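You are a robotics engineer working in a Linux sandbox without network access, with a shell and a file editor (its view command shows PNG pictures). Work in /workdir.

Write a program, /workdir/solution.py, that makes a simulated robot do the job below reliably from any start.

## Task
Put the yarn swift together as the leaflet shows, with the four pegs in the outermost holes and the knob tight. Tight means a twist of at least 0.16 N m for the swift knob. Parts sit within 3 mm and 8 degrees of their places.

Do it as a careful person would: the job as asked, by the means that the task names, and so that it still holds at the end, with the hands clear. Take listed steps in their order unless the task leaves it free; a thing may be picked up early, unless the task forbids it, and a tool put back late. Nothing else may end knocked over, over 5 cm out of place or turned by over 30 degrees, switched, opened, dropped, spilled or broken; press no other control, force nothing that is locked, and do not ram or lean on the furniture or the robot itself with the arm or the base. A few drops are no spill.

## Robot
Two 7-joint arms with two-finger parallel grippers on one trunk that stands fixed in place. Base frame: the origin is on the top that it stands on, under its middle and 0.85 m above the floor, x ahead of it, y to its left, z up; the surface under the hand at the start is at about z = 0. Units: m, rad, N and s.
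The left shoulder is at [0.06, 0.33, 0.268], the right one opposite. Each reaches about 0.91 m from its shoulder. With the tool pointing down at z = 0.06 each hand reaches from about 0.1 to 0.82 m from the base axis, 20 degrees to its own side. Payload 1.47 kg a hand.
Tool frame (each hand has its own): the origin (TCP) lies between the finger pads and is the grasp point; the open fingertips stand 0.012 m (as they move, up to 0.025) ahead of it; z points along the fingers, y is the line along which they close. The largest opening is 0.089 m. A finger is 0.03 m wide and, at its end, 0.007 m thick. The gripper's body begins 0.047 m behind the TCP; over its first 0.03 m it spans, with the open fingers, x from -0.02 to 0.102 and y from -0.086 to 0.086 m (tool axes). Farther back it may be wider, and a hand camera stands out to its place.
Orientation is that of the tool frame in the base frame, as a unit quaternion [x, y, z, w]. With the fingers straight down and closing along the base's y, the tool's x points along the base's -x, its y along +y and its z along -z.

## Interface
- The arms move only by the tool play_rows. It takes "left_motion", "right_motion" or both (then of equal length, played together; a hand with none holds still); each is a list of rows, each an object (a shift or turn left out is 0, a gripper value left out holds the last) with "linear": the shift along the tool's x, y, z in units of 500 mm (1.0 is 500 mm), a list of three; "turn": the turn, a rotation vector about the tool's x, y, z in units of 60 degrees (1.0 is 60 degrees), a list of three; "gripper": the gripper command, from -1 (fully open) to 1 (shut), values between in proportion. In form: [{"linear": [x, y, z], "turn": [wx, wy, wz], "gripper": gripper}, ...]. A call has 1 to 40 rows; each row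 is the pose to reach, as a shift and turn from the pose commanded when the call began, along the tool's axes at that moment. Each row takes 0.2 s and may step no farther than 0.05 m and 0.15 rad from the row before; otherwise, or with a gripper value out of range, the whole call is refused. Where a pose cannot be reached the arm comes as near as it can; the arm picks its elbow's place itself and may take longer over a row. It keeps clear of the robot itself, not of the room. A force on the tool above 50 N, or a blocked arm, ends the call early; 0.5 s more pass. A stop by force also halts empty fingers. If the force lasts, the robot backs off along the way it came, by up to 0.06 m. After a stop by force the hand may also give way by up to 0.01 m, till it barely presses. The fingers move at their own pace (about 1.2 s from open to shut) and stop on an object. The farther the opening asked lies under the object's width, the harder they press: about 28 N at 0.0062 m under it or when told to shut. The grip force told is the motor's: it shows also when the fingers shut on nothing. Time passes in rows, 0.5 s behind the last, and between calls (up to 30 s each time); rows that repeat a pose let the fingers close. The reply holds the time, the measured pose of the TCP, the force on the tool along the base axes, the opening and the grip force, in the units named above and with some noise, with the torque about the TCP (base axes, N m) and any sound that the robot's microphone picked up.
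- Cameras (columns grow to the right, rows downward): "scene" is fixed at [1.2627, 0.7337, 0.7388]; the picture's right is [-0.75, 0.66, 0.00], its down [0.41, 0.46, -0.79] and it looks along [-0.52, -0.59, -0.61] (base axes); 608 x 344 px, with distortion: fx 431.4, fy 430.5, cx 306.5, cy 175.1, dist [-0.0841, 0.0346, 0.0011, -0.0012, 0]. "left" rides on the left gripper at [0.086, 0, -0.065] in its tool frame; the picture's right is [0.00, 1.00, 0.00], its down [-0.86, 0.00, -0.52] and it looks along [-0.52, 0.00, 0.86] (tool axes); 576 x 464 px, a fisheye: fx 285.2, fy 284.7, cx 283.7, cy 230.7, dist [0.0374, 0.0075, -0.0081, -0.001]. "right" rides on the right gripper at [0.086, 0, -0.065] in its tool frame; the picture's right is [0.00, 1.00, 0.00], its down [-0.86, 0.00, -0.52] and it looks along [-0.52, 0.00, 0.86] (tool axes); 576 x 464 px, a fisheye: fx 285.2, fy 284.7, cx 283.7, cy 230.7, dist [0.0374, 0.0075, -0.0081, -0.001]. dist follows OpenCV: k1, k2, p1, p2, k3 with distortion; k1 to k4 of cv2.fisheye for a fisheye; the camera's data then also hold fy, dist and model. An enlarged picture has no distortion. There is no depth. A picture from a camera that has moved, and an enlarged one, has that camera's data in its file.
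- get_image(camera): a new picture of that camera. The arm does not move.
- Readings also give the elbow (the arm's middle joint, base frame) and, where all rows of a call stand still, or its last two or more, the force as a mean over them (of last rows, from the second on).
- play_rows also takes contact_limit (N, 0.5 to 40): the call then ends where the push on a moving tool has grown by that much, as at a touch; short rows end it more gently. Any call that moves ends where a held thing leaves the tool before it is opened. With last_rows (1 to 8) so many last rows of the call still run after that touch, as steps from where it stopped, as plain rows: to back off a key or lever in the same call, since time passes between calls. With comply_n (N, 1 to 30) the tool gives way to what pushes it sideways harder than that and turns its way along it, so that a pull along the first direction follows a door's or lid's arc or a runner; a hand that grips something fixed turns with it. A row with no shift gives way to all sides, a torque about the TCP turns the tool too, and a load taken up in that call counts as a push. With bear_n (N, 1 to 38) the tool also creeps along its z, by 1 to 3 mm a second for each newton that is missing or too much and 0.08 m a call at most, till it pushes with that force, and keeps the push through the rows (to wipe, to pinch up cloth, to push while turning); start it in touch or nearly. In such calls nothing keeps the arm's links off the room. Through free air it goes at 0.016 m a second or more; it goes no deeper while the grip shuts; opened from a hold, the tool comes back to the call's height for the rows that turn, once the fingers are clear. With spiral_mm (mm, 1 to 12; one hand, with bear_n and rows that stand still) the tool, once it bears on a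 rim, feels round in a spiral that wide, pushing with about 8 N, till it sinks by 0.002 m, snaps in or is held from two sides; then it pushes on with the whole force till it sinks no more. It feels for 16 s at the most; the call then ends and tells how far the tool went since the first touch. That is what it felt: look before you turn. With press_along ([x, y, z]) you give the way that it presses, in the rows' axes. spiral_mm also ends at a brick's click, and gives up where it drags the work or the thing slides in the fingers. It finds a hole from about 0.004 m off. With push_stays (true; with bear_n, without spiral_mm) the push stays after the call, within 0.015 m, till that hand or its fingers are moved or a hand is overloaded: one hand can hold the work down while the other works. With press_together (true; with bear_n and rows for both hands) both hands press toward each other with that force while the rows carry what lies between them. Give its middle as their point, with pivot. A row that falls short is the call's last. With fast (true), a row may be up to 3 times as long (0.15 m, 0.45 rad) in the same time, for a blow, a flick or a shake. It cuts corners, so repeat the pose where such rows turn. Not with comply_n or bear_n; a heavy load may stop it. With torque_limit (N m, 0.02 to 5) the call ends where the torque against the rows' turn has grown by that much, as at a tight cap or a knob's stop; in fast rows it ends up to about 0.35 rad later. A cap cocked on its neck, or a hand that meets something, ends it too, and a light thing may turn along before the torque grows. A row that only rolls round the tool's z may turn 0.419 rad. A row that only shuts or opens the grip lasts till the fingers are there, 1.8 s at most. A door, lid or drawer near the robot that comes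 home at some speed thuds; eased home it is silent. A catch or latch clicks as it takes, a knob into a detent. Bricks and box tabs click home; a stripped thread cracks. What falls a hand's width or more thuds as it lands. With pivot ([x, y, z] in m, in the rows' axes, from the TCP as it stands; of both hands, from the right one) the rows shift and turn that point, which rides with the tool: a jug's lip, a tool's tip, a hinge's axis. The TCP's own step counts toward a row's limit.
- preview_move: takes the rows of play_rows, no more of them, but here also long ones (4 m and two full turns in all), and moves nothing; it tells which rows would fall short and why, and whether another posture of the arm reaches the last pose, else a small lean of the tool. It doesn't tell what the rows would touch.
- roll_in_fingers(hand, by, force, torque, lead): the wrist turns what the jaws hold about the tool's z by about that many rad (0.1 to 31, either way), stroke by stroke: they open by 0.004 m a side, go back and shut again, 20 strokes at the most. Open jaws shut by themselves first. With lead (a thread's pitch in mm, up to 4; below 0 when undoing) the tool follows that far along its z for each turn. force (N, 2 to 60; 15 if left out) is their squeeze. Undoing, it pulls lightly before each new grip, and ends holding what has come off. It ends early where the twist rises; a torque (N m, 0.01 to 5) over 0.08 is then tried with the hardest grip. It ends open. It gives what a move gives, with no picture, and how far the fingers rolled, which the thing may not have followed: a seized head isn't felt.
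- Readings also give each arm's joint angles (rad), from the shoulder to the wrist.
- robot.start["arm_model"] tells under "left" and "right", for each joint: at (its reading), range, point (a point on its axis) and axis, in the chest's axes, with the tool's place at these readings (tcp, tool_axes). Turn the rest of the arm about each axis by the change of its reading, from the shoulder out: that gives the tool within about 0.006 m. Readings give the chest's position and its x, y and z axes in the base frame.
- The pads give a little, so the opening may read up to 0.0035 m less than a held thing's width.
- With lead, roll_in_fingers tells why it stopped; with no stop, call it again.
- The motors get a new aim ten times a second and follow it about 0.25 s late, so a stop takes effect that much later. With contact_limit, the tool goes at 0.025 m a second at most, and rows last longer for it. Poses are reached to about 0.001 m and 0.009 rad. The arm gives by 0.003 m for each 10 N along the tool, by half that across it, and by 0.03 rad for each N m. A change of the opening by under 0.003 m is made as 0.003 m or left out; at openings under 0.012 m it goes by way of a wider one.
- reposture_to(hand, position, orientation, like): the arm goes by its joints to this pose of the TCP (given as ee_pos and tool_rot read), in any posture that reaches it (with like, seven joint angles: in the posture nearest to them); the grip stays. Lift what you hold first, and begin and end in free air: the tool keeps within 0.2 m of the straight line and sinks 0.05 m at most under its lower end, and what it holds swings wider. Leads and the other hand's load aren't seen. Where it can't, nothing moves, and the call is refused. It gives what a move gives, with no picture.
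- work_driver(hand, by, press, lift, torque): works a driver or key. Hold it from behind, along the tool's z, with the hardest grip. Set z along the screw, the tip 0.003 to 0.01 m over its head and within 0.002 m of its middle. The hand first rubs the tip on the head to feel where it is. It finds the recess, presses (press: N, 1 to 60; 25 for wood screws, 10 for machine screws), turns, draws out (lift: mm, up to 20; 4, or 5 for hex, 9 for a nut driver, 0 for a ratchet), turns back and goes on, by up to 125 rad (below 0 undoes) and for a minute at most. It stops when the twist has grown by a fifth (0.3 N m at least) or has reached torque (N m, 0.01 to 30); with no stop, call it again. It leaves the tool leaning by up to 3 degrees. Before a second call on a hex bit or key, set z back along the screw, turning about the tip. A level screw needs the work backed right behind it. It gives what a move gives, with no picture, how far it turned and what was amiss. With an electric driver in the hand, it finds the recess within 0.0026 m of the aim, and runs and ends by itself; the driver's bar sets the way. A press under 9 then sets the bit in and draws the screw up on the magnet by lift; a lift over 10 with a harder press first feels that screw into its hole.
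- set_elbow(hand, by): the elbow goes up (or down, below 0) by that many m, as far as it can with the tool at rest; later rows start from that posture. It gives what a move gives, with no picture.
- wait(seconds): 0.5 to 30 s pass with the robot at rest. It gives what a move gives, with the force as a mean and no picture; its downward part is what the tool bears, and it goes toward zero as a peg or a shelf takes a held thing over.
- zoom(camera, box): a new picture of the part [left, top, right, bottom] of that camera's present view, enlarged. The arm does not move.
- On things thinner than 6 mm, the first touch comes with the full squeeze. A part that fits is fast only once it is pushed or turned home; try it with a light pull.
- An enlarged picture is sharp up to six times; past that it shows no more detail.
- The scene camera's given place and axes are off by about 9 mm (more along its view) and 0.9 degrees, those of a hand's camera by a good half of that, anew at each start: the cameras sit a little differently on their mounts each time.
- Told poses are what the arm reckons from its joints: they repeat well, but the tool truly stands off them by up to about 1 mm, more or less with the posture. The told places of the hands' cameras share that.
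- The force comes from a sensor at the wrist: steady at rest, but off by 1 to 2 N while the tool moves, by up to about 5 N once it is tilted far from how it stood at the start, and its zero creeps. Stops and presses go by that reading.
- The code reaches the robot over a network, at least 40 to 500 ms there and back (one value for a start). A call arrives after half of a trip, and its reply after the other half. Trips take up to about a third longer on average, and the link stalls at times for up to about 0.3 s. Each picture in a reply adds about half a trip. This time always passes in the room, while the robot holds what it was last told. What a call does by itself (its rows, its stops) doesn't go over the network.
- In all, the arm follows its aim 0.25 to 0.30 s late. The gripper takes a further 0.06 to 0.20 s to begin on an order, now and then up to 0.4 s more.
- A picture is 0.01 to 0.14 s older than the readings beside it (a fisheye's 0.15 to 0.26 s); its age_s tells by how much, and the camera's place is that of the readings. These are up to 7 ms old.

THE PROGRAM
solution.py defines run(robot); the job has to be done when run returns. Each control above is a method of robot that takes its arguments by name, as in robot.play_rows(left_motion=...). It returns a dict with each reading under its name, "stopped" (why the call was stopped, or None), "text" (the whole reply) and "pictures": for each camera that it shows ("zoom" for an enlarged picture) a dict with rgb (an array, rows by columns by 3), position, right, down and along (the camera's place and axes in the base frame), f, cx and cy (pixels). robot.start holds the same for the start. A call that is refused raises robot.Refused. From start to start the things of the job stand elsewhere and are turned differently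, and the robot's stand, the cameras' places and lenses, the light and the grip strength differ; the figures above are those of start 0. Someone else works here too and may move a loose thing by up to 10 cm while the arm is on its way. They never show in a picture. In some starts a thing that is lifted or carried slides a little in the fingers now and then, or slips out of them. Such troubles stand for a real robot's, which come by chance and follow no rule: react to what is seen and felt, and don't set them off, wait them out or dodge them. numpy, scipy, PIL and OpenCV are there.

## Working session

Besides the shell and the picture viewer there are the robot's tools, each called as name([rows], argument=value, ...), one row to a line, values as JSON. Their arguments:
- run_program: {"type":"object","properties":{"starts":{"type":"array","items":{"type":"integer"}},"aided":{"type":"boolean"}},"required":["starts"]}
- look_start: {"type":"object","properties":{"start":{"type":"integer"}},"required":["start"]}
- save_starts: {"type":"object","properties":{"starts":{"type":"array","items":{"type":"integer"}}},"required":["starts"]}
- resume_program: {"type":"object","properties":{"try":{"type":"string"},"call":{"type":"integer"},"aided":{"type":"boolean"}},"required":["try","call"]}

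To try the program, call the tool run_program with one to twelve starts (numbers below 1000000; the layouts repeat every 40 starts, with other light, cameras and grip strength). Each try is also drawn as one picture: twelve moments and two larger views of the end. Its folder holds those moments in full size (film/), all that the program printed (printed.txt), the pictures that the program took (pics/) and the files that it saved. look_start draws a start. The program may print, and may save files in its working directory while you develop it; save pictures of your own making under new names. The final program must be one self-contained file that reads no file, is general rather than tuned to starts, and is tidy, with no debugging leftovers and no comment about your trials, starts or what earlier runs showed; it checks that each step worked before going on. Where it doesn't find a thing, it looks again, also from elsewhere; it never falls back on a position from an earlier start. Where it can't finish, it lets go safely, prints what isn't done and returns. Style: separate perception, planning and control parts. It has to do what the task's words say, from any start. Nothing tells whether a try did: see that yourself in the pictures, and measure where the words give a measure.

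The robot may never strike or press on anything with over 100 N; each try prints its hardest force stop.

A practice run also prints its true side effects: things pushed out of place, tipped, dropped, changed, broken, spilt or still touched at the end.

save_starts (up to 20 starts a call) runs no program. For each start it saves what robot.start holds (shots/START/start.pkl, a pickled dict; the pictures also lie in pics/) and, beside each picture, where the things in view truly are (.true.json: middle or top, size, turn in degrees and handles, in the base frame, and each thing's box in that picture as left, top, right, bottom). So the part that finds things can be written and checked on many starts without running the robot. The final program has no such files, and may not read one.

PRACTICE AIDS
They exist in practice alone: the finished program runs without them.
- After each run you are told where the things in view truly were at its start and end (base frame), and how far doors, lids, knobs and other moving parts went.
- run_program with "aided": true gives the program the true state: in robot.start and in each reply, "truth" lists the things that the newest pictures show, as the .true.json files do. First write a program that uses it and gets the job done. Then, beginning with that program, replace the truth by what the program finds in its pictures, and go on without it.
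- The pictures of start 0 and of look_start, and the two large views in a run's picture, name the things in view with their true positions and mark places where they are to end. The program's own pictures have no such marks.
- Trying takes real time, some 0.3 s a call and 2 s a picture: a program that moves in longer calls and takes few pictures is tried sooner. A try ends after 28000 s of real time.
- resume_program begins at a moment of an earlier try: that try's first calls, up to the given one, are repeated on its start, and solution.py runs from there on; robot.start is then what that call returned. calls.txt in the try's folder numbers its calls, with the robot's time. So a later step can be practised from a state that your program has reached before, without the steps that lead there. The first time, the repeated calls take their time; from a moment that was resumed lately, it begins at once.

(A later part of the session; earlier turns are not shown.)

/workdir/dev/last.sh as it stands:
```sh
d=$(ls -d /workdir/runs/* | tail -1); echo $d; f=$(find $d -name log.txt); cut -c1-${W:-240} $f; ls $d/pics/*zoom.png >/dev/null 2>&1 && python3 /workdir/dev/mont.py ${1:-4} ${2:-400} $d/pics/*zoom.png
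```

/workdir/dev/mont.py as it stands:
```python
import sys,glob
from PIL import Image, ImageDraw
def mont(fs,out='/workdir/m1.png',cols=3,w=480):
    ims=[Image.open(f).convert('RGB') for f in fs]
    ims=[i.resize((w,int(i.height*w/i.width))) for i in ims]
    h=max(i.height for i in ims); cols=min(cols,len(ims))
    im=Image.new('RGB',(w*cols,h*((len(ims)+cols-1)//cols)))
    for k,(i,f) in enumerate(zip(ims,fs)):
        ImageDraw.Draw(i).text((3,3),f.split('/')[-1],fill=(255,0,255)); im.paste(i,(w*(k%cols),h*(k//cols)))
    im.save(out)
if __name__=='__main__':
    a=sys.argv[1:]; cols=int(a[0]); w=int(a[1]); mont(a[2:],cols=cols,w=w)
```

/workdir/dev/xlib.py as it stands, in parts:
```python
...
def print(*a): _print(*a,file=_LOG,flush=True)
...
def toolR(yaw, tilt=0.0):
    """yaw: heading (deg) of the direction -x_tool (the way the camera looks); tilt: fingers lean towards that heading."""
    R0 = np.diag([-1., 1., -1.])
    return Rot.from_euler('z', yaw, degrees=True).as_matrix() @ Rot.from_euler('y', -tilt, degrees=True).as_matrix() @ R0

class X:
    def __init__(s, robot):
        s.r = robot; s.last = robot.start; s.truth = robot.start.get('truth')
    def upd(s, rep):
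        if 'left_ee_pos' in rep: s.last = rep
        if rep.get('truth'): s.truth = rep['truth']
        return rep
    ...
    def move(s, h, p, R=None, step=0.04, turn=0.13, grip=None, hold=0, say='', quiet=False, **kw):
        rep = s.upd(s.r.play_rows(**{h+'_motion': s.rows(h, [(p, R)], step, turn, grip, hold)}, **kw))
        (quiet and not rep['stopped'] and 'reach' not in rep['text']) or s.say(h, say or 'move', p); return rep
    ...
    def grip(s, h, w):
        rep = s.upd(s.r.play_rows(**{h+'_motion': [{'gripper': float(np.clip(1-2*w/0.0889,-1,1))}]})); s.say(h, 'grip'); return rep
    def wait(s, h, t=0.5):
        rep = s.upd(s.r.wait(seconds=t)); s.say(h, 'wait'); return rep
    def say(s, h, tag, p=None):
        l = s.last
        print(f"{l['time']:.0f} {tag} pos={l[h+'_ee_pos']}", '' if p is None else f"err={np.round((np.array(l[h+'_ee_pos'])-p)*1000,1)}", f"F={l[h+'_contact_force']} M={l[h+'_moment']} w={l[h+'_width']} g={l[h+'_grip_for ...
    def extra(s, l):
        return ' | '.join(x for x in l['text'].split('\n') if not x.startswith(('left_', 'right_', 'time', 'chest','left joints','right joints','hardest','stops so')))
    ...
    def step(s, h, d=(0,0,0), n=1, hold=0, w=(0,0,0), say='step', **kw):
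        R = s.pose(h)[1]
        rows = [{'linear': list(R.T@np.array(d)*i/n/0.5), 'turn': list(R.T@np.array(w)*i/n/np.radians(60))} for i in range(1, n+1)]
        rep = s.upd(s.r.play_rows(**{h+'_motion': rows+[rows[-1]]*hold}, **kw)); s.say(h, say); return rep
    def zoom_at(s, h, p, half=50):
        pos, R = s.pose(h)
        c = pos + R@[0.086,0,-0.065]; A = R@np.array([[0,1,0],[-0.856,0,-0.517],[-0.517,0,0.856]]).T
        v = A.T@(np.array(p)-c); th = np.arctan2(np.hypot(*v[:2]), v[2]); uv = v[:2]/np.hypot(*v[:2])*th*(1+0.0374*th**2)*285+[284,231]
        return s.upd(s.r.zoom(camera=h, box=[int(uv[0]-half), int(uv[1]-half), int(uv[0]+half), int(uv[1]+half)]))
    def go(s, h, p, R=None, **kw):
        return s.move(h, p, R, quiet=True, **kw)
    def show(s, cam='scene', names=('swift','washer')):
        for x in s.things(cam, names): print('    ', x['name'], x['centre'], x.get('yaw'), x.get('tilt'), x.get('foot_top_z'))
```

View /workdir/m1.png

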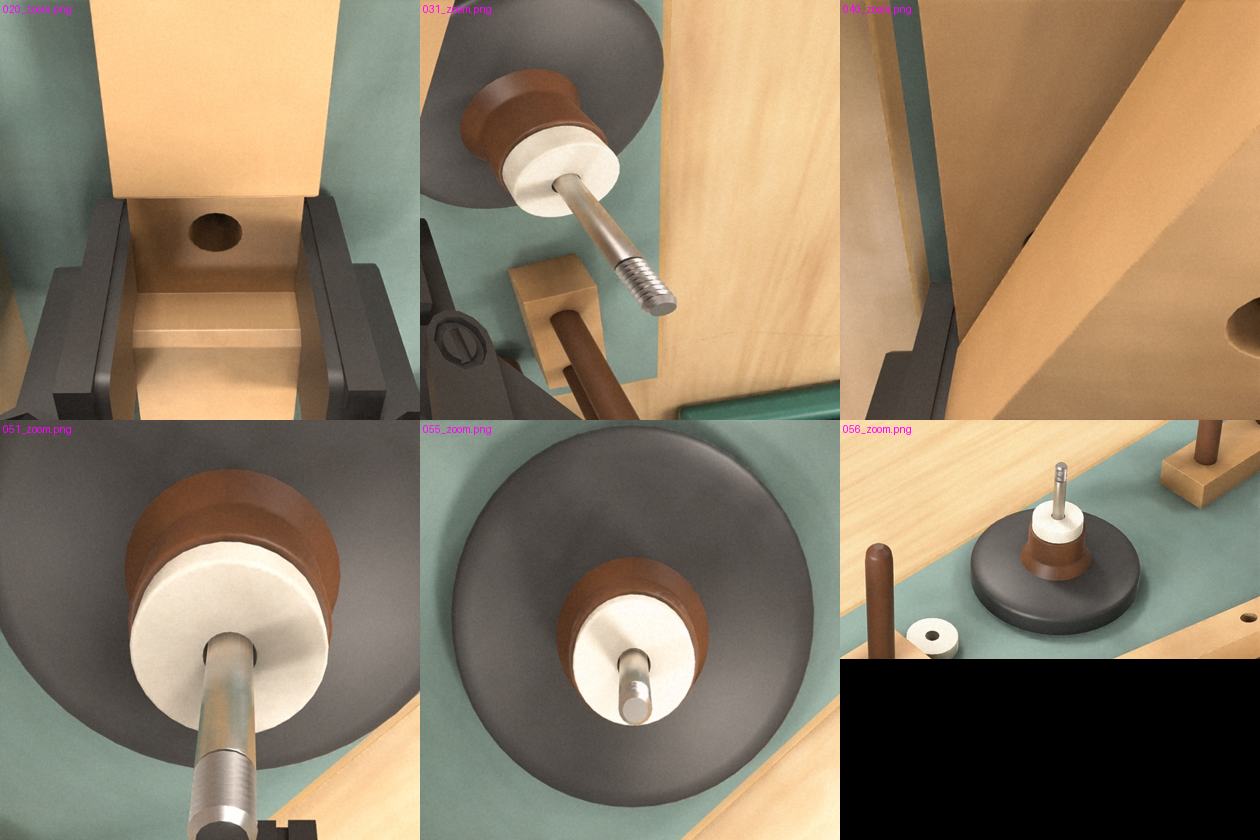

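```bash
cd /workdir; grep -o "stop=stopped.*" $(find runs/006_start0 -name log.txt) | cut -c1-420 | head -3; ls runs/006_start0/film; python3 dev/mont.py 3 560 runs/006_start0/film/0[1-9]*
```

```text
stop=stopped in row 9 (left hand): the force on the tool passed its limit at 55 N (the readings are from after the stop) (hand on the other arm); the commanded pose is now the measured one stopped in row 9 (left hand): the force on the tool passed its limit at 55 N (the readings are from after the stop) (hand on the other arm); the commanded pose is now the measured one
stop=stopped in row 7 (left hand): the force on the tool changed by as much as was asked; the commanded pose now lies on the row's line, as far along as the tool got the left upper arm leant on something, up to 25 N | stopped in row 7 (left hand): the force on the tool changed by as much as was asked; the commanded pose now lies on the row's line, as far along as the tool got
stop=stopped in row 5 (left hand): the arm was blocked (upper arm on something outside); the commanded pose is now the measured one the left upper arm leant on something, up to 49 N | stopped in row 5 (left hand): the arm was blocked (upper arm on something outside); the commanded pose is now the measured one
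00_0s.png
01_7s.png
02_14s.png
03_19s.png
04_26s.png
05_32s.png
06_38s.png
07_43s.png
08_51s.png
09_59s.png
10_66s.png
11_70s.png
```

View /workdir/m1.png

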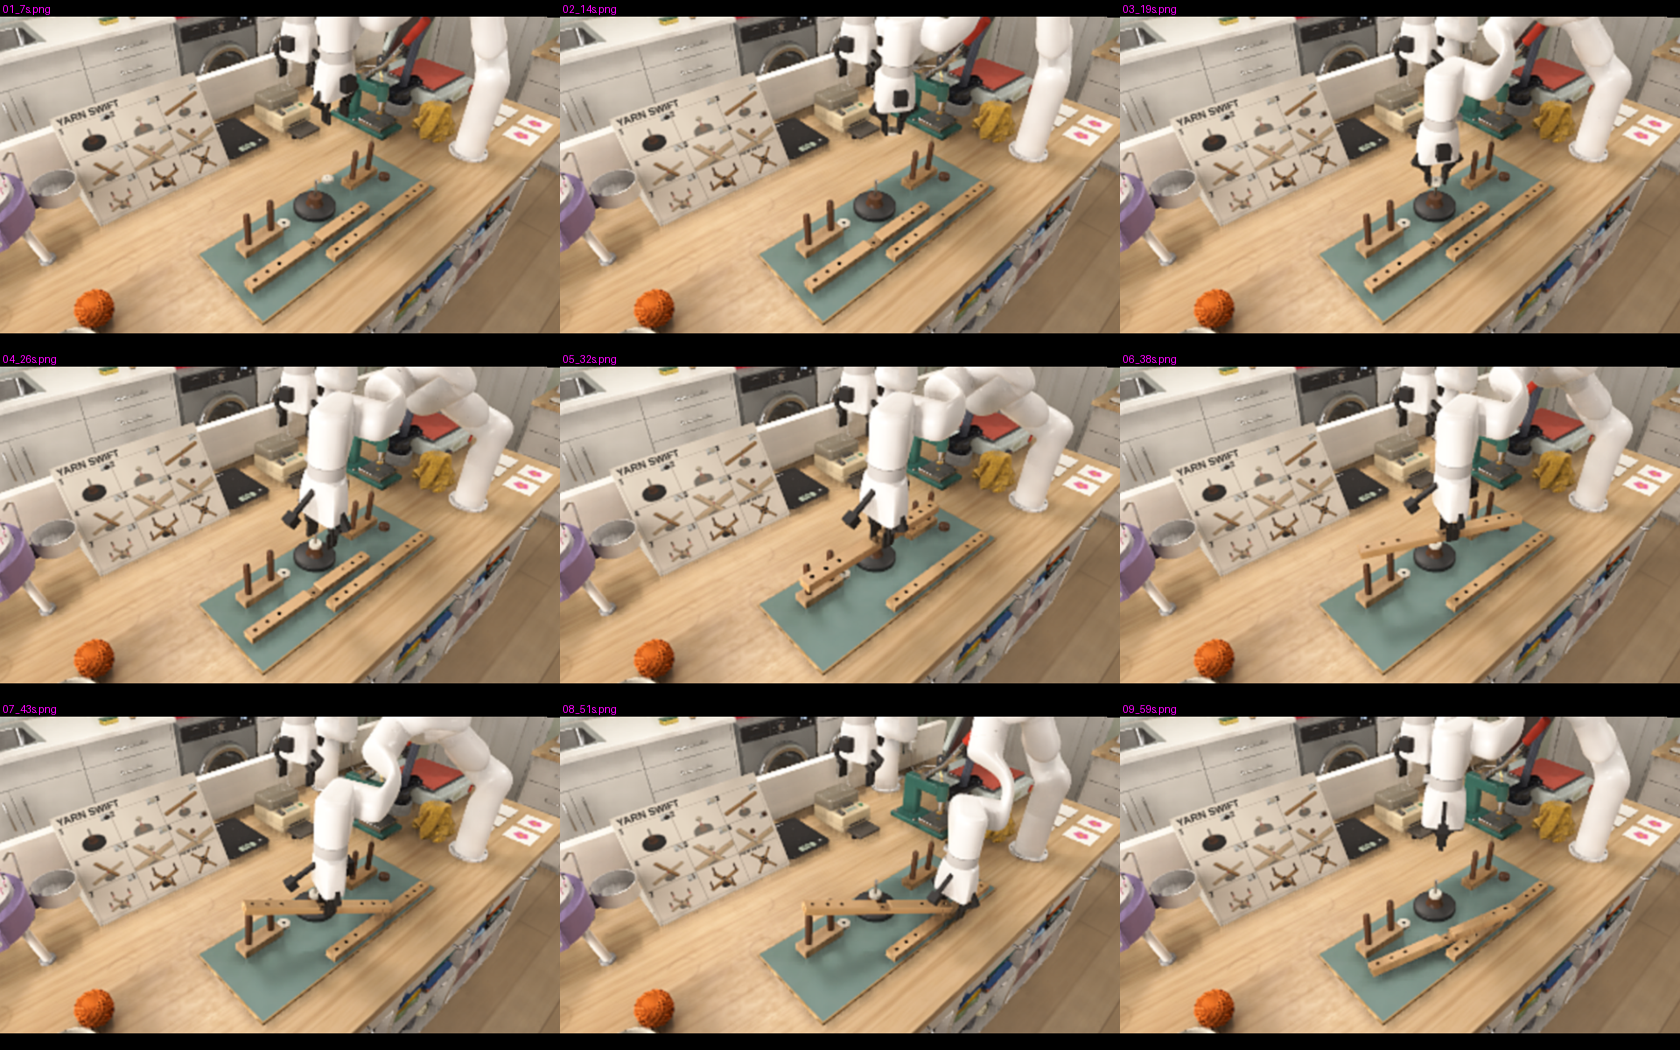

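```bash
cd /workdir; python3 - <<'E'
import pickle
for s in range(40):
    st=pickle.load(open(f'shots/{s}/start.pkl','rb'))
    print(s, st['pictures']['scene']['position'].round(2), st['left_joint angles'], st['right_joint angles']) if s in (0,1,3,4,6,12,13,16,24,27,30,38) else 0
E
python3 dev/mont.py 3 608 shots/{16,18,15,24,27,30}/pics/000_scene.png
cat > dev/e4.py <<'E'
def run(robot):
    x = X(robot); h='left'
    def post(h,p,R,like):
        rep=x.upd(robot.reposture_to(hand=h,position=list(p),orientation=list(Rot.from_matrix(R).as_quat()),like=like)); x.say(h,'repost'); print(rep[h+'_joint angles'],rep[h+'_elbow'])
    post('left',[0.55,0.33,0.3],toolR(180),[0,0,0,1.5,0,1.5,0])
    x.move('left',[0.55,0.33,0.35],toolR(180,40))
    robot.get_image(camera='left')
    x.move('left',[0.55,0.30,0.35],toolR(215,40))
    robot.get_image(camera='left')
    x.move('right',[0.55,-0.04,0.35],toolR(140,0)); x.move('right',[0.55,-0.04,0.35],toolR(140,40))
    robot.get_image(camera='right')
    print(x.last['text'])
E
cat dev/xlib.py dev/e4.py > solution.py
```

```text
0 [1.26 0.73 0.74] [1.33, -0.855, -0.944, 2.218, -0.658, 1.527, -2.515] [0.049, 0.389, 0.621, 1.443, -0.227, 1.382, -2.464]
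1 [1.36 0.26 0.88] [-0.789, -0.737, 0.476, 2.279, 0.314, 1.545, 2.707] [0.469, 0.096, 0.194, 1.6, -0.019, 1.447, -2.478]
3 [ 0.38 -1.06  1.14] [0.504, 0.201, 0.243, 1.485, -0.047, 1.464, -2.395] [-1.239, -0.412, 0.693, 2.175, 0.269, 1.3, 2.477]
4 [ 0.7  -1.46  1.26] [0.525, 0.182, 0.204, 1.599, -0.037, 1.367, -2.407] [-0.93, -0.705, 0.476, 2.281, 0.302, 1.513, 2.566]
6 [ 0.28 -1.43  0.63] [0.803, 0.077, 0.056, 1.799, -0.005, 1.264, -2.283] [-1.063, -0.45, 0.449, 2.217, 0.195, 1.34, 2.443]
12 [ 0.56 -1.67  1.02] [0.745, 0.33, 0.075, 1.489, -0.026, 1.325, -2.32] [-1.011, -0.546, 0.36, 2.119, 0.183, 1.539, 2.435]
13 [ 0.55 -1.09  0.7 ] [0.822, 0.323, -0.024, 1.429, 0.007, 1.389, -2.344] [-1.511, -0.267, -0.033, 2.07, -0.009, 1.339, 1.6]
16 [1.86 0.74 1.31] [1.148, -0.831, -0.747, 2.293, -0.527, 1.531, -2.531] [0.44, 0.113, 0.239, 1.581, -0.026, 1.45, -2.461]
24 [ 0.77 -1.53  1.13] [0.703, 0.325, 0.117, 1.538, -0.038, 1.281, -2.316] [-1.073, -0.384, 0.525, 2.166, 0.197, 1.316, 2.512]
27 [ 0.54 -1.    0.66] [0.742, 0.086, 0.126, 1.73, -0.01, 1.33, -2.271] [-0.929, -0.599, 0.379, 2.166, 0.209, 1.541, 2.522]
30 [ 0.59 -0.81  0.86] [0.565, 0.243, 0.192, 1.728, -0.049, 1.176, -2.37] [-0.951, -0.475, 0.267, 2.171, 0.122, 1.431, 2.412]
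38 [ 0.5  -1.07  0.53] [0.572, 0.175, 0.147, 1.648, -0.023, 1.319, -2.417] [-0.916, -0.677, 0.394, 2.194, 0.243, 1.587, 2.543]
```

View /workdir/m1.png

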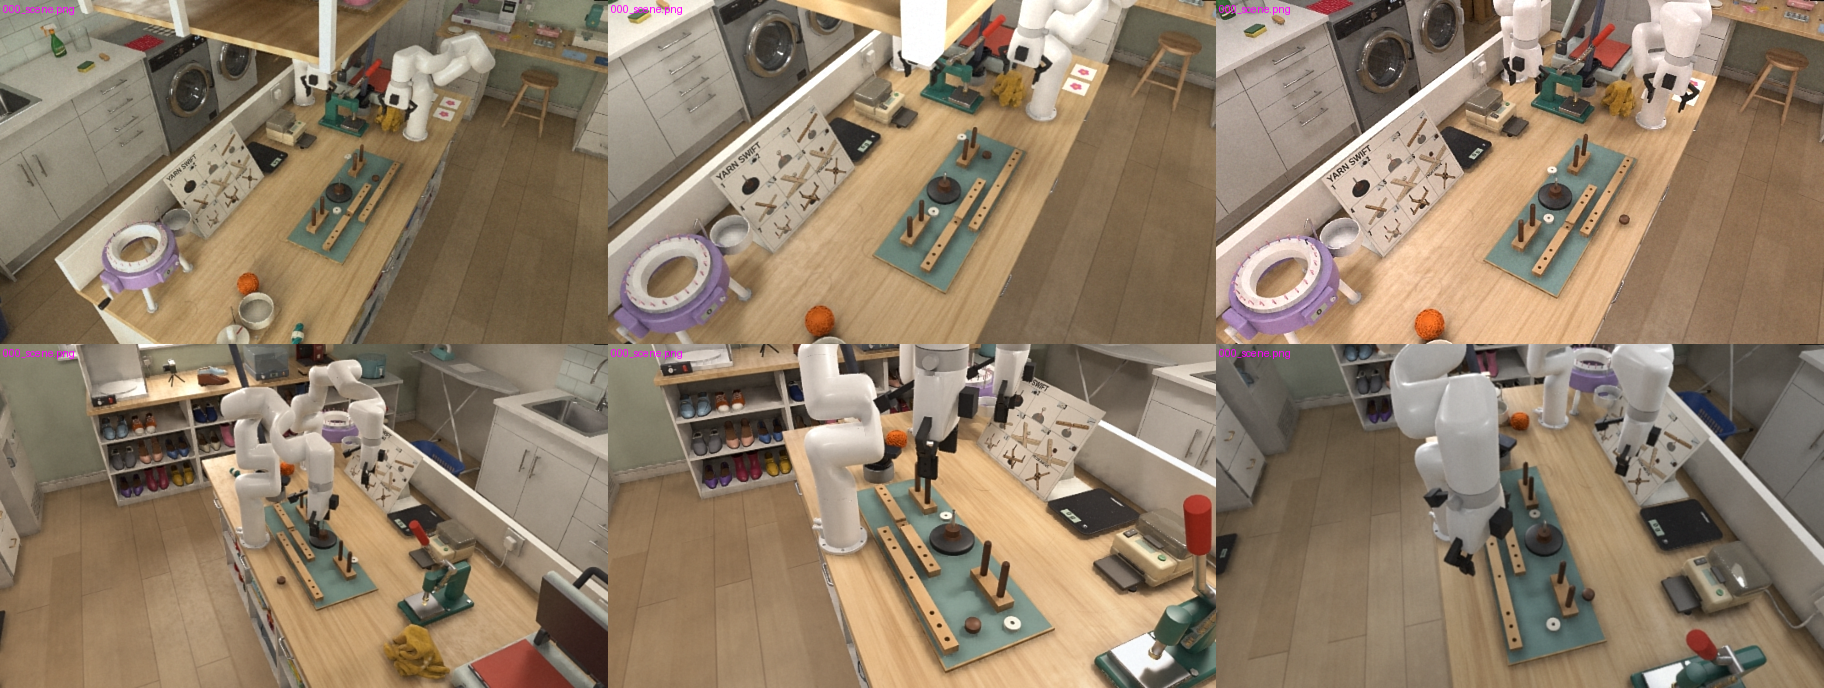

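```bash
cd /workdir; python3 - <<'E'
import json
seen={}
for s in range(40):
    for c in ['scene','left','right']:
        for x in json.load(open(f'shots/{s}/pics/000_{c}.true.json'))['things']:
            if 'swift ' in x['name'] and 'leaflet' not in x['name'] or 'washer' in x['name'] or 'button' in x['name'] or 'switch' in x['name']: continue
            x.pop('box',None); k=(x['name'],tuple(round(v,1) for v in x['centre']))
            if k not in seen: seen[k]=1; print(s,x)
E
```

```text
0 {'name': 'label printer lid', 'centre': [0.39, -0.266, 0.095], 'handles': [[0.39, -0.209, 0.076]], 'moves': 'turns', 'axis': [1.0, 0.0, 0.0], 'pivot': [0.39, -0.322, 0.069], 'now': -0.0, 'shut_open': [0.0, 100.0]}
0 {'name': 'parcel scale', 'centre': [0.61, -0.25, 0.009], 'size': [0.17, 0.22, 0.018], 'yaw': 180.0, 'tilt': 0, 'foot_top_z': [0.0, 0.018]}
0 {'name': 'label printer', 'centre': [0.39, -0.205, 0.034], 'size': [0.14, 0.23, 0.068], 'yaw': -180.0, 'tilt': 0, 'foot_top_z': [0.0, 0.068]}
1 {'name': 'eyelet press lever', 'centre': [0.17, 0.055, 0.299], 'handles': [[0.17, 0.115, 0.378]], 'moves': 'turns', 'axis': [-1.0, 0.0, 0.0], 'pivot': [0.17, -0.04, 0.185], 'now': -0.0, 'shut_open': [0.0, 50.0]}
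1 {'name': 'eyelet press ram', 'centre': [0.17, 0.03, 0.109], 'moves': 'slides', 'axis': [0.0, 0.0, -1.0], 'now': -0.0, 'shut_open': [0.0, 0.022]}
3 {'name': 'eyelet press lever', 'centre': [0.76, -0.485, 0.299], 'handles': [[0.718, -0.527, 0.378]], 'moves': 'turns', 'axis': [0.71, -0.71, 0.0], 'pivot': [0.827, -0.417, 0.185], 'now': -0.0, 'shut_open': [0.0, 50.0]}
3 {'name': 'yarn swift leaflet', 'centre': [0.453, 0.269, 0.133], 'size': [0.42, 0.193, 0.265], 'yaw': -46.0, 'tilt': 0, 'foot_top_z': [0.0, 0.265]}
3 {'name': 'parcel scale', 'centre': [0.665, 0.042, 0.009], 'size': [0.17, 0.22, 0.018], 'yaw': -45.0, 'tilt': 0, 'foot_top_z': [0.0, 0.018]}
6 {'name': 'yarn swift leaflet', 'centre': [0.442, 0.256, 0.133], 'size': [0.42, 0.193, 0.265], 'yaw': -47.0, 'tilt': 0, 'foot_top_z': [0.0, 0.265]}
12 {'name': 'label printer lid', 'centre': [0.832, -0.101, 0.095], 'handles': [[0.791, -0.142, 0.076]], 'moves': 'turns', 'axis': [-0.71, 0.71, 0.0], 'pivot': [0.871, -0.062, 0.069], 'now': -0.0, 'shut_open': [0.0, 100.0]}
```

run_program(starts=[0], aided=true)

```text
start 0: the program ran to its end; ended at 11 s after 8 calls; force stops 0; side effects: none; picture: runs/007_start0/film.png
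truly, at the start (base frame, m): swift arm middle [0.75, 0.282, 0.019], turned 180.0 degrees; swift arm middle [0.55, 0.34, 0.019], turned -180.0 degrees; nylon washer middle [0.758, 0.182, 0.014], turned 127.0 degrees; nylon washer middle [0.535, 0.128, 0.014], turned 162.0 degrees; swift peg middle [0.875, 0.187, 0.071], turned 180.0 degrees; swift peg middle [0.805, 0.187, 0.071], turned 180.0 degrees; swift peg middle [0.495, 0.187, 0.071], turned 180.0 degrees; swift peg middle [0.425, 0.187, 0.071], turned 180.0 degrees; swift knob middle [0.407, 0.237, 0.021], turned 35.0 degrees; label printer power switch middle [0.44, -0.19, 0.073], turned to -7.0 degrees (shut -7.0, open 7.0); parcel scale tare button middle [0.555, -0.164, 0.019], slid to -0.0 (shut 0.0, open 0.002); label printer print button middle [0.345, -0.19, 0.07], slid to -0.0 (shut 0.0, open 0.002); label printer lid middle [0.39, -0.266, 0.095], turned to -0.0 degrees (shut 0.0, open 100.0); parcel scale middle [0.61, -0.25, 0.009], turned 180.0 degrees; label printer middle [0.39, -0.205, 0.034], turned -180.0 degrees; swift foot middle [0.65, 0.187, 0.058], turned -180.0 degrees
truly, at the end (base frame, m): swift arm middle [0.75, 0.282, 0.019], turned 180.0 degrees; swift arm middle [0.55, 0.34, 0.019], turned -180.0 degrees; nylon washer middle [0.758, 0.182, 0.014], turned 127.0 degrees; nylon washer middle [0.535, 0.128, 0.014], turned 162.0 degrees; swift peg middle [0.875, 0.187, 0.071], turned 180.0 degrees; swift peg middle [0.805, 0.187, 0.071], turned 180.0 degrees; swift peg middle [0.495, 0.187, 0.071], turned 180.0 degrees; swift peg middle [0.425, 0.187, 0.071], turned 180.0 degrees; swift knob middle [0.407, 0.237, 0.021], turned 35.0 degrees; label printer power switch middle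 [0.44, -0.19, 0.073], turned to -7.0 degrees (shut -7.0, open 7.0); parcel scale tare button middle [0.555, -0.164, 0.019], slid to -0.0 (shut 0.0, open 0.002); label printer print button middle [0.345, -0.19, 0.07], slid to -0.0 (shut 0.0, open 0.002); label printer lid middle [0.39, -0.266, 0.095], turned to -0.0 degrees (shut 0.0, open 100.0); swift kit board middle [0.65, 0.242, 0.016], turned -180.0 degrees; swift foot middle [0.65, 0.187, 0.058], turned -180.0 degrees; parcel scale middle [0.61, -0.25, 0.009], turned 180.0 degrees
truly, parts that move: label printer power switch turns from -7 (shut) to 7 (open) degrees: -7 at the start, -7 to -7 on the way, -7 at the end; parcel scale tare button slides from 0 (shut) to 2 (open) mm: -0 at the start, -0 to -0 on the way, -0 at the end; label printer print button slides from 0 (shut) to 2 (open) mm: -0 at the start, -0 to -0 on the way, -0 at the end; label printer lid turns from 0 (shut) to 100 (open) degrees: -0 at the start, -0 to -0 on the way, -0 at the end
```

```bash
cd /workdir; W=300 sh dev/last.sh | head -8; d=$(ls -d /workdir/runs/* | tail -1); python3 dev/mont.py 3 576 $(ls $d/pics/*png | tail -3)
```

```text
/workdir/runs/007_start0
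4 repost pos=[0.5498, 0.3298, 0.2999]  F=[0.1, 0.0, 0.3] M=[0.0, 0.02, 0.0] w=0.0888 g=0.1 stop=None 
[0.138, 0.035, -0.141, 1.794, 0.005, 1.312, -0.005] [0.123, 0.329, 0.559]
6 move pos=[0.5501, 0.3306, 0.3424] err=[ 0.1  0.6 -7.6] F=[0.2, 0.0, 0.2] M=[0.0, -0.01, 0.0] w=0.0888 g=0.1 stop=None left hand out of reach, approached as far as the arm can: row 6 (row 6: the arm is stretched; short by 0.008 m and 0.105 rad)
7 move pos=[0.5473, 0.3272, 0.3414] err=[-2.7 27.2 -8.6] F=[-0.1, -0.2, 0.6] M=[0.03, -0.06, -0.01] w=0.0888 g=0.1 stop=None left hand out of reach, approached as far as the arm can: row 1 (row 1: the arm is stretched; short by 0.004 m and 0.07 rad)
10 move pos=[0.5516, -0.0397, 0.3147] err=[  1.6   0.3 -35.3] F=[-0.1, 0.0, 0.1] M=[0.0, -0.02, -0.01] w=0.0888 g=0.0 stop=None right hand out of reach, approached as far as the arm can: row 9 (row 9: joint 7 at its end (1 is at the shoulder); short by 0.002 m and 0.07 rad)
11 move pos=[0.5513, -0.0393, 0.3147] err=[  1.3   0.7 -35.3] F=[0.1, -0.2, 0.0] M=[0.02, 0.0, 0.0] w=0.0888 g=0.1 stop=None right hand out of reach, approached as far as the arm can: row 1 (row 1: joint 7 at its end (1 is at the shoulder); short by 0.003 m and 0.122 rad)
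time: 10.6
```

View /workdir/m1.png

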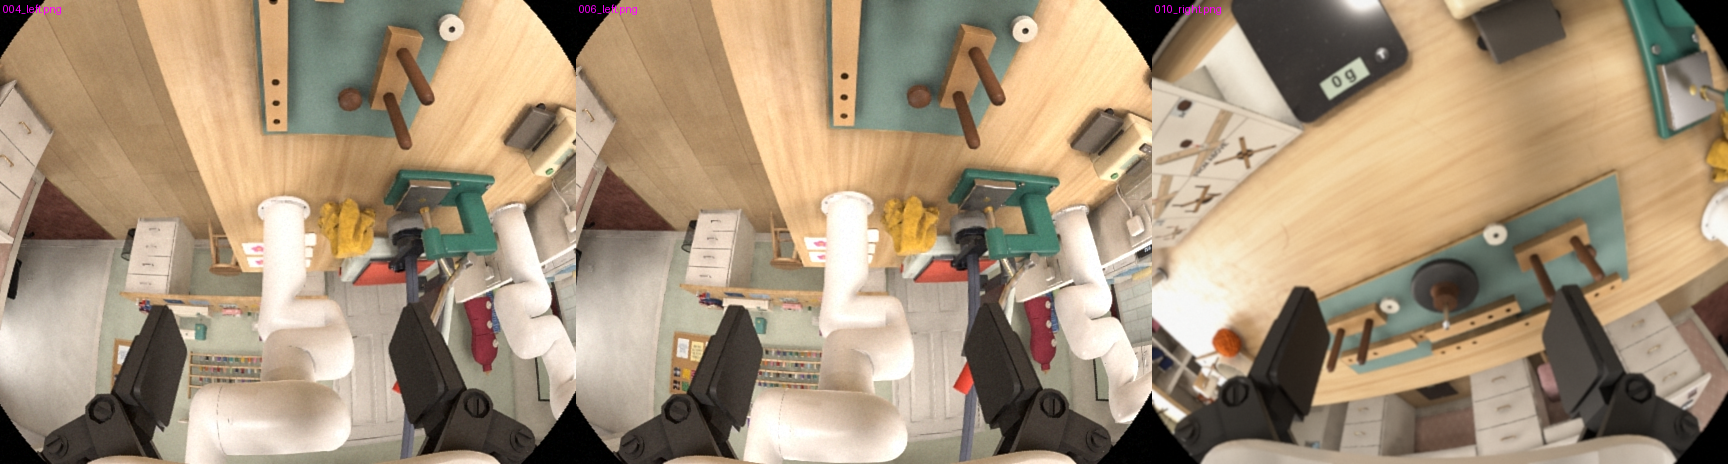

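```bash
mkdir -p /workdir/src && cd /workdir && cat > dev/kin0.py <<'E'
UP = np.array([0.0, 0.0, 1.0])
def unit(v):
    v = np.asarray(v, float)
    return v / np.maximum(np.linalg.norm(v, axis=-1, keepdims=True), 1e-12)
def spin(axis, angle):
    v = np.asarray(axis, float) * np.asarray(angle, float)[..., None]
    return Rot.from_rotvec(v.reshape(-1, 3)).as_matrix().reshape(v.shape[:-1] + (3, 3))
def apply(R, v):
    return np.einsum('...ij,...j->...i', R, v)
def dot(a, b):
    return np.sum(a * b, axis=-1)
def angle_about(axis, a, b):
    return np.arctan2(dot(axis, np.cross(a, b)), dot(a, b) - dot(a, axis) * dot(b, axis))
def wrap(a):
    return (a + np.pi) % (2 * np.pi) - np.pi

class Kinematics:
    def __init__(self, start, side):
        model = start['arm_model'][side]
        chest = np.array(start['chest axes']).T
        self.outward = 1.0 if side == 'left' else -1.0
        self.q0 = np.array(model['at'])
        self.low, self.high = np.array(model['range']).T
        self.points = np.array(model['point']) @ chest.T + start['chest position']
        self.axes = unit(np.array(model['axis']) @ chest.T)
        self.tool_p = chest @ model['tcp'] + start['chest position']
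        self.tool_R = Rot.from_matrix(chest @ np.array(model['tool_axes']).T).as_matrix()
        self.shoulder = self.points[0]
    def frames(self, q):
        q = np.asarray(q, float)
        R = np.broadcast_to(np.eye(3), q.shape[:-1] + (3, 3)); t = np.zeros(q.shape[:-1] + (3,))
        out = []
        for j in range(7):
            turn = spin(self.axes[j], q[..., j] - self.q0[j])
            t = t + apply(R, self.points[j] - apply(turn, self.points[j])); R = R @ turn
            out.append((R, t))
        return out
    def tool(self, q):
        R, t = self.frames(q)[-1]
        return apply(R, self.tool_p) + t, R @ self.tool_R
    def postures(self, p, R, count=240):
        a, S, E, W, F = self.axes, self.shoulder, self.points[3], self.points[4], self.points[6]
        d7 = np.linspace(self.low[6], self.high[6], count) - self.q0[6]
        G = R @ self.tool_R.T
        back = spin(a[6], -d7)
        R6 = G @ back
        reach = (apply(back, W - F) + F - self.tool_p) @ G.T + p - S
        u, v = W - E, S - E
        u_in, v_in = u - a[3] * (u @ a[3]), v - a[3] * (v @ a[3])
        cos4 = (u @ u + v @ v - 2 * (u @ a[3]) * (v @ a[3]) - dot(reach, reach)) / (2 * np.linalg.norm(u_in) * np.linalg.norm(v_in))
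        keep = np.abs(cos4) < 1
        if not keep.any(): return np.zeros((0, 7))
        d7, R6, reach = d7[keep], R6[keep], unit(reach[keep])
        fold = angle_about(a[3], u, v)
        d4 = fold - np.sign(fold) * np.arccos(cos4[keep])
        R4 = spin(a[3], d4)
        bent = unit(apply(R4, u) - v)
        aim = spin(unit(np.cross(bent, reach)), np.arccos(np.clip(dot(bent, reach), -1, 1)))
        a5, a6 = apply(aim @ R4, a[4]), apply(R6, a[5])
        along = dot(a5, reach) * dot(a6, reach)
        A, B = dot(a5, a6) - along, dot(np.cross(reach, a5), a6)
        ratio = (a[4] @ a[5] - along) / np.maximum(np.hypot(A, B), 1e-9)
        found = []
        for branch in (1, -1):
            R3 = spin(reach, np.arctan2(B, A) + branch * np.arccos(np.clip(ratio, -1, 1))) @ aim
            upper = apply(R3, a[2])
            for sign in (1, -1):
                d1 = angle_about(a[0], a[1], sign * np.cross(a[0], upper))
                R1 = spin(a[0], d1)
                d2 = angle_about(a[1], a[2], apply(R1.swapaxes(1, 2), upper))
                d3 = angle_about(a[2], a[1], apply((R1 @ spin(a[1], d2)).swapaxes(1, 2) @ R3, a[1]))
                rest = (R3 @ R4).swapaxes(1, 2) @ R6
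                d5 = angle_about(a[4], a[5], apply(rest, a[5]))
                d6 = angle_about(a[5], a[4], apply(spin(a[4], -d5) @ rest, a[4]))
                q = np.stack([d1, d2, d3, d4, d5, d6, d7], -1) + self.q0
                middle = (self.low + self.high) / 2
                q = wrap(q - middle) + middle
                found.append(q[(np.abs(ratio) < 1) & np.all((q > self.low) & (q < self.high), -1)])
        return np.concatenate(found)
    def joints(self, q):
        f = self.frames(q)
        return [apply(f[j][0], self.points[j]) + f[j][1] for j in (3, 4, 6)]
    def swivel(self, q):
        E, W, F = self.joints(q)
        return -self.outward * angle_about(unit(W - self.shoulder), UP, E - self.shoulder)
E
cat > dev/t_kin.py <<'E'
import numpy as np, pickle, time
from scipy.spatial.transform import Rotation as Rot
exec(open('dev/kin0.py').read())
np.set_printoptions(precision=3, suppress=True)
st=pickle.load(open('shots/0/start.pkl','rb'))
for side in ('left','right'):
    k=Kinematics(st,side)
    p,R=k.tool(np.array(st[side+'_joint angles'])); print(p, st[side+'_ee_pos'], np.degrees(k.swivel(k.q0)))
    t=time.time(); Q=k.postures(p,R); print(len(Q), time.time()-t)
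    pp,RR=k.tool(Q); print(np.abs(pp-p).max(), np.abs(RR-R).max(), np.abs(Q-k.q0).max(1).min())
k=Kinematics(st,'left'); print(k.tool(np.array([0.138, 0.035, -0.141, 1.794, 0.005, 1.312, -0.005])), k.tool(np.array([1.724, -0.552, -1.246, 1.92, -0.524, 1.44, -2.532]))[0])
E
python3 dev/t_kin.py
```

```text
[0.422 0.326 0.283] [0.4219, 0.3267, 0.2834] 53.94284099870441
344 0.002998828887939453
4.024738545921336e-05 2.9800102097270545e-06 0.0042299628286228685
[ 0.552 -0.039  0.286] [0.5524, -0.0385, 0.286] 14.44579759098761
153 0.002094745635986328
5.9721637027380925e-05 3.084683978498863e-05 0.008588863774801059
(array([0.55, 0.33, 0.3 ]), array([[ 1.   , -0.001,  0.001],
       [-0.001, -1.   ,  0.   ],
       [ 0.001, -0.   , -1.   ]])) [0.5  0.25 0.3 ]
```

```bash
cd /workdir && python3 - <<'E'
s=open('dev/xlib.py').read()
s=s.replace("""    def show(s,""","""    def travel(s, h, p, R, sw=20):
        k = Kinematics(s.model, h); Q = k.postures(np.array(p,float), R, 720); q = np.array(s.last[h+'_joint angles'])
        margin = np.minimum(Q-k.low, k.high-Q).min(1)
        cost = np.abs(np.degrees(k.swivel(Q))-sw)/20 + np.abs(Q-q)[:,:6].max(1)*0.5 + 10*np.maximum(0,0.3-margin) + 3*(np.abs(Q[:,2])>1.6)
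        best = Q[np.argmin(cost)]
        rep = s.upd(s.r.reposture_to(hand=h, position=[float(v) for v in p], orientation=list(Rot.from_matrix(R).as_quat()), like=list(best)))
        q2 = np.array(rep[h+'_joint angles'])
        print(f"{rep['time']:.0f} travel", np.round(p,3), 'q', q2, 'dq %.2f'%np.abs(q2-best).max(), 'sw %.0f'%np.degrees(k.swivel(q2)), rep['stopped'] or '', s.extra(rep))
    def sw(s, h):
        print('   q', s.last[h+'_joint angles'], 'sw %.0f'%np.degrees(Kinematics(s.model, h).swivel(np.array(s.last[h+'_joint angles']))))
    def show(s,""")
s=s.replace("s.r = robot;","s.r = robot; s.model = dict(MODEL0); ")
import pickle
st=pickle.load(open('shots/0/start.pkl','rb'))
s="MODEL0="+repr({k:st[k] for k in ('arm_model','chest axes','chest position')})+"\n"+s
open('dev/xlib.py','w').write(s)
E
cat > dev/e3.py <<'E'
def at(p,z): return np.array([p[0],p[1],z])
def run(robot):
    x = X(robot); h='left'
    F = np.array([0.65,0.187,0])
    x.travel('right',[0.38,-0.3,0.36],toolR(100))
    w=[0.535,0.128]; R = toolR(60)
    x.grip(h,0.05); x.travel(h, at(w,0.2), R)
    x.go(h, at(w,0.034), R, step=0.02, hold=2); x.sw(h); x.grip(h, 0)
    x.go(h, at(w,0.15), R); x.go(h, at(F,0.15), R); x.move(h, at(F,0.14), R, hold=2); x.sw(h)
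    x.step(h,[0,0,-0.09], n=20, contact_limit=4); x.show(h, ('washer',))
    x.grip(h, 0.05); x.go(h, at(F,0.2), R)
    print('ARM1')
    a=[0.735,0.282]; R=toolR(180)
    x.travel(h, at(a,0.2), R); x.move(h, at(a,0.034), R, step=0.02, hold=2); x.sw(h); x.grip(h,0)
    x.go(h, at(a,0.2), R); x.wait(h); x.show(h, ('arm',))
    R=toolR(135); d=R[:,0]*0.015
    x.travel(h, at(F-d,0.2), R); x.move(h, at(F-d,0.14), R, hold=2); x.show(h, ('arm',))
    x.step(h,[0,0,-0.09], n=20, contact_limit=4); x.show(h, ('arm','foot')); x.sw(h)
    x.zoom_at(h, at(F,0.07), 90)
    x.grip(h, 0.05); x.go(h, at(F-d,0.2), R); x.show(h, ('arm',))
    print('ARM2')
    a=[0.515,0.34]; R=toolR(180)
    x.travel(h, at(a,0.2), R); x.move(h, at(a,0.036), R, step=0.02, hold=2); x.grip(h,0)
    x.zoom_at(h, [0.55,0.34,0.029], 90)
    x.go(h, at(a,0.2), R); x.wait(h); x.show(h, ('arm',))
    R=toolR(225); d=R[:,0]*0.035
    x.travel(h, at(F-d,0.2), R); x.move(h, at(F-d,0.14), R, hold=2); x.show(h, ('arm',))
    x.step(h,[0,0,-0.09], n=20, contact_limit=4); x.show(h, ('arm','foot'))
    x.zoom_at(h, at(F,0.07), 90)
    x.grip(h, 0.05); x.go(h, at(F-d,0.2), R); x.show(h, ('arm',))
    x.zoom_at(h, at(F,0.07), 60)
    robot.zoom(camera='scene',box=[300,165,380,230])
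E
cat dev/xlib.py dev/kin0.py dev/e3.py > solution.py
```

```text
(no output)
```

run_program(starts=[0], aided=true)

```text
start 0: the program ran to its end; ended at 73 s after 45 calls; force stops 0; side effects: none; picture: runs/008_start0/film.png
truly, at the start (base frame, m): swift arm middle [0.75, 0.282, 0.019], turned 180.0 degrees; swift arm middle [0.55, 0.34, 0.019], turned -180.0 degrees; nylon washer middle [0.758, 0.182, 0.014], turned 127.0 degrees; nylon washer middle [0.535, 0.128, 0.014], turned 162.0 degrees; swift peg middle [0.875, 0.187, 0.071], turned 180.0 degrees; swift peg middle [0.805, 0.187, 0.071], turned 180.0 degrees; swift peg middle [0.495, 0.187, 0.071], turned 180.0 degrees; swift peg middle [0.425, 0.187, 0.071], turned 180.0 degrees; swift knob middle [0.407, 0.237, 0.021], turned 35.0 degrees; label printer power switch middle [0.44, -0.19, 0.073], turned to -7.0 degrees (shut -7.0, open 7.0); parcel scale tare button middle [0.555, -0.164, 0.019], slid to -0.0 (shut 0.0, open 0.002); label printer print button middle [0.345, -0.19, 0.07], slid to -0.0 (shut 0.0, open 0.002); label printer lid middle [0.39, -0.266, 0.095], turned to -0.0 degrees (shut 0.0, open 100.0); parcel scale middle [0.61, -0.25, 0.009], turned 180.0 degrees; label printer middle [0.39, -0.205, 0.034], turned -180.0 degrees; swift foot middle [0.65, 0.187, 0.058], turned -180.0 degrees
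truly, at the end (base frame, m): swift arm middle [0.65, 0.187, 0.074], turned 129.0 degrees; swift arm middle [0.55, 0.323, 0.019], turned -178.0 degrees; nylon washer middle [0.758, 0.182, 0.014], turned 127.0 degrees; nylon washer middle [0.65, 0.187, 0.059], turned 160.0 degrees; swift peg middle [0.875, 0.187, 0.071], turned -180.0 degrees; swift peg middle [0.805, 0.187, 0.071], turned -180.0 degrees; swift peg middle [0.495, 0.187, 0.071], turned -180.0 degrees; swift peg middle [0.425, 0.187, 0.071], turned -180.0 degrees; swift knob middle [0.407, 0.237, 0.021], turned 35.0 degrees; swift foot middle [0.65, 0.187, 0.058], turned 180.0 degrees; swift kit board middle [0.65, 0.242, 0.016], turned -180.0 degrees; label printer lid middle [0.39, -0.266, 0.095], turned to -0.0 degrees (shut 0.0, open 100.0); label printer plug middle [0.23, -0.399, 0.12], turned -180.0 degrees; label printer print button middle [0.345, -0.19, 0.07], slid to -0.0 (shut 0.0, open 0.002); label printer power switch middle [0.44, -0.19, 0.073], turned to -7.0 degrees (shut -7.0, open 7.0); label printer middle [0.39, -0.205, 0.034], turned -180.0 degrees
truly, parts that move: label printer power switch turns from -7 (shut) to 7 (open) degrees: -7 at the start, -7 to -7 on the way, -7 at the end; parcel scale tare button slides from 0 (shut) to 2 (open) mm: -0 at the start, -0 to -0 on the way, -0 at the end; label printer print button slides from 0 (shut) to 2 (open) mm: -0 at the start, -0 to -0 on the way, -0 at the end; label printer lid turns from 0 (shut) to 100 (open) degrees: -0 at the start, -0 to -0 on the way, -0 at the end; work table second drawer slides from 0 (shut) to 296 (open) mm: 0 at the start, 0 to 0 on the way, 0 at the end; work table third drawer slides from 0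 (shut) to 296 (open) mm: 0 at the start, 0 to 0 on the way, 0 at the end
```

```bash
cd /workdir; W=170 sh dev/last.sh 3 420; wc -l $(ls -d /workdir/runs/* | tail -1)/calls.txt
```

```text
/workdir/runs/008_start0
6 travel [ 0.38 -0.3   0.36] q [ 0.564 -0.569 -0.332  2.149 -0.176  1.534  1.686] dq 0.07 sw 17  
7 grip pos=[0.4219, 0.3267, 0.2834]  F=[0.1, 0.0, 0.0] M=[0.0, 0.01, 0.0] w=0.05 g=0.1 stop=None 
10 travel [0.535 0.128 0.2  ] q [-0.578  0.349  1.091  1.895 -0.346  1.103 -1.447] dq 0.03 sw 19  
   q [-0.358, 0.625, 0.805, 2.026, -0.653, 0.764, -1.25] sw 25
14 grip pos=[0.5343, 0.1284, 0.034]  F=[0.1, 0.1, 0.6] M=[-0.03, 0.01, 0.0] w=0.0332 g=27.4 stop=None 
19 move pos=[0.6499, 0.1876, 0.1403] err=[-0.1  0.6  0.3] F=[0.2, -0.1, 0.3] M=[0.0, 0.02, 0.0] w=0.0332 g=28.5 stop=None 
   q [-0.38, 0.709, 0.831, 1.534, -0.557, 1.147, -1.532] sw 30
22 step pos=[0.6504, 0.1873, 0.0787]  F=[-0.5, 0.3, 1.0] M=[-0.05, -0.03, 0.01] w=0.0332 g=28.1 stop=stopped in row 16 (left hand): the force on the tool changed by as mu
     nylon washer [0.758, 0.182, 0.014] 127.0 0 [0.009, 0.019]
     nylon washer [0.651, 0.187, 0.059] 162.0 0 [0.054, 0.064]
24 grip pos=[0.6505, 0.1874, 0.0786]  F=[-0.1, 0.4, 0.2] M=[-0.06, -0.01, 0.0] w=0.0496 g=0.0 stop=None 
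ARM1
28 travel [0.735 0.282 0.2  ] q [-0.129  0.852  0.41   0.922 -0.312  1.419  0.199] dq 0.04 sw 18  
31 move pos=[0.7344, 0.2808, 0.0341] err=[-0.6 -1.2  0.1] F=[0.1, 0.3, 0.5] M=[-0.05, 0.01, 0.01] w=0.0496 g=0.1 stop=None 
   q [-0.168, 0.991, 0.394, 1.166, -0.375, 1.054, 0.248] sw 19
33 grip pos=[0.7344, 0.281, 0.0343]  F=[-0.1, 1.1, 0.8] M=[0.0, 0.05, 0.03] w=0.03 g=27.1 stop=None 
36 wait pos=[0.735, 0.2827, 0.1997]  F=[0.2, -0.4, -1.4] M=[0.06, 0.05, 0.0] w=0.03 g=28.3 stop=None 
     swift arm [0.751, 0.283, 0.184] 180.0 0 [0.174, 0.195]
     swift arm [0.55, 0.34, 0.019] 180.0 180 [0.009, 0.029]
38 travel [0.639 0.198 0.2  ] q [-0.3    0.527  0.679  1.531 -0.346  1.203 -0.346] dq 0.01 sw 20  
39 move pos=[0.6399, 0.1976, 0.1388] err=[ 0.5 -0.  -1.2] F=[-0.3, 0.3, -0.9] M=[-0.03, -0.03, 0.0] w=0.03 g=27.6 stop=None 
     swift arm [0.651, 0.186, 0.124] 135.0 0 [0.113, 0.135]
     swift arm [0.55, 0.34, 0.019] 180.0 180 [0.009, 0.029]
41 step pos=[0.6405, 0.1975, 0.1317]  F=[0.0, 0.1, -1.2] M=[0.01, 0.02, 0.0] w=0.03 g=27.8 stop=stopped in row 4 (left hand): the force on the tool changed by as much as 
     swift arm [0.651, 0.186, 0.117] 135.0 0 [0.106, 0.127]
     swift arm [0.55, 0.34, 0.019] 180.0 180 [0.009, 0.029]
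     swift foot [0.65, 0.187, 0.058] -180.0 0 [0.009, 0.107]
   q [-0.274, 0.606, 0.63, 1.609, -0.4, 1.063, -0.319] sw 20
42 grip pos=[0.6398, 0.197, 0.1317]  F=[0.1, -0.2, 0.3] M=[0.04, 0.03, 0.01] w=0.0496 g=0.0 stop=None 
     swift arm [0.65, 0.186, 0.074] 135.0 0 [0.064, 0.084]
     swift arm [0.55, 0.34, 0.019] 180.0 180 [0.009, 0.029]
ARM2
47 travel [0.515 0.34  0.2  ] q [ 1.534 -0.29  -1.475  2.136 -0.326  1.056  0.225] dq 0.04 sw 18  
50 move pos=[0.5151, 0.3395, 0.0375] err=[ 0.1 -0.5  1.5] F=[0.4, -0.3, 5.0] M=[-0.02, 0.04, -0.01] w=0.0545 g=1.2 stop=None 
56 grip pos=[0.5151, 0.341, 0.0368]  F=[-0.1, 1.9, 4.5] M=[-0.01, -0.05, 0.04] w=0.034 g=14.2 stop=None 
59 wait pos=[0.5147, 0.3392, 0.1992]  F=[0.0, 0.4, 0.5] M=[-0.05, 0.0, 0.0] w=0.0344 g=11.4 stop=None 
     swift arm [0.65, 0.187, 0.074] 129.0 0 [0.064, 0.084]
     swift arm [0.55, 0.323, 0.019] -178.0 180 [0.009, 0.029]
63 travel [0.625 0.162 0.2  ] q [-0.274  0.532  0.728  1.541 -0.37   1.211  1.3  ] dq 0.04 sw 21  
64 move pos=[0.625, 0.1625, 0.1391] err=[-0.3  0.2 -0.9] F=[-0.1, 0.2, 0.4] M=[-0.02, -0.01, 0.0] w=0.0344 g=11.0 stop=None 
     swift arm [0.65, 0.187, 0.074] 129.0 0 [0.064, 0.084]
     swift arm [0.55, 0.323, 0.019] -178.0 180 [0.009, 0.029]
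69 step pos=[0.6251, 0.1616, 0.0492]  F=[-0.3, 0.0, 0.6] M=[-0.05, -0.01, 0.0] w=0.0344 g=10.9 stop=None 
     swift arm [0.65, 0.187, 0.074] 129.0 0 [0.064, 0.084]
     swift arm [0.55, 0.323, 0.019] -178.0 180 [0.009, 0.029]
     swift foot [0.65, 0.187, 0.058] 180.0 0 [0.009, 0.107]
71 grip pos=[0.6254, 0.1623, 0.0498]  F=[0.2, -0.8, 0.6] M=[0.07, 0.0, 0.01] w=0.05 g=0.0 stop=None 
     swift arm [0.65, 0.187, 0.074] 129.0 0 [0.064, 0.084]
     swift arm [0.55, 0.323, 0.019] -178.0 180 [0.009, 0.029]
45 /workdir/runs/008_start0/calls.txt
```

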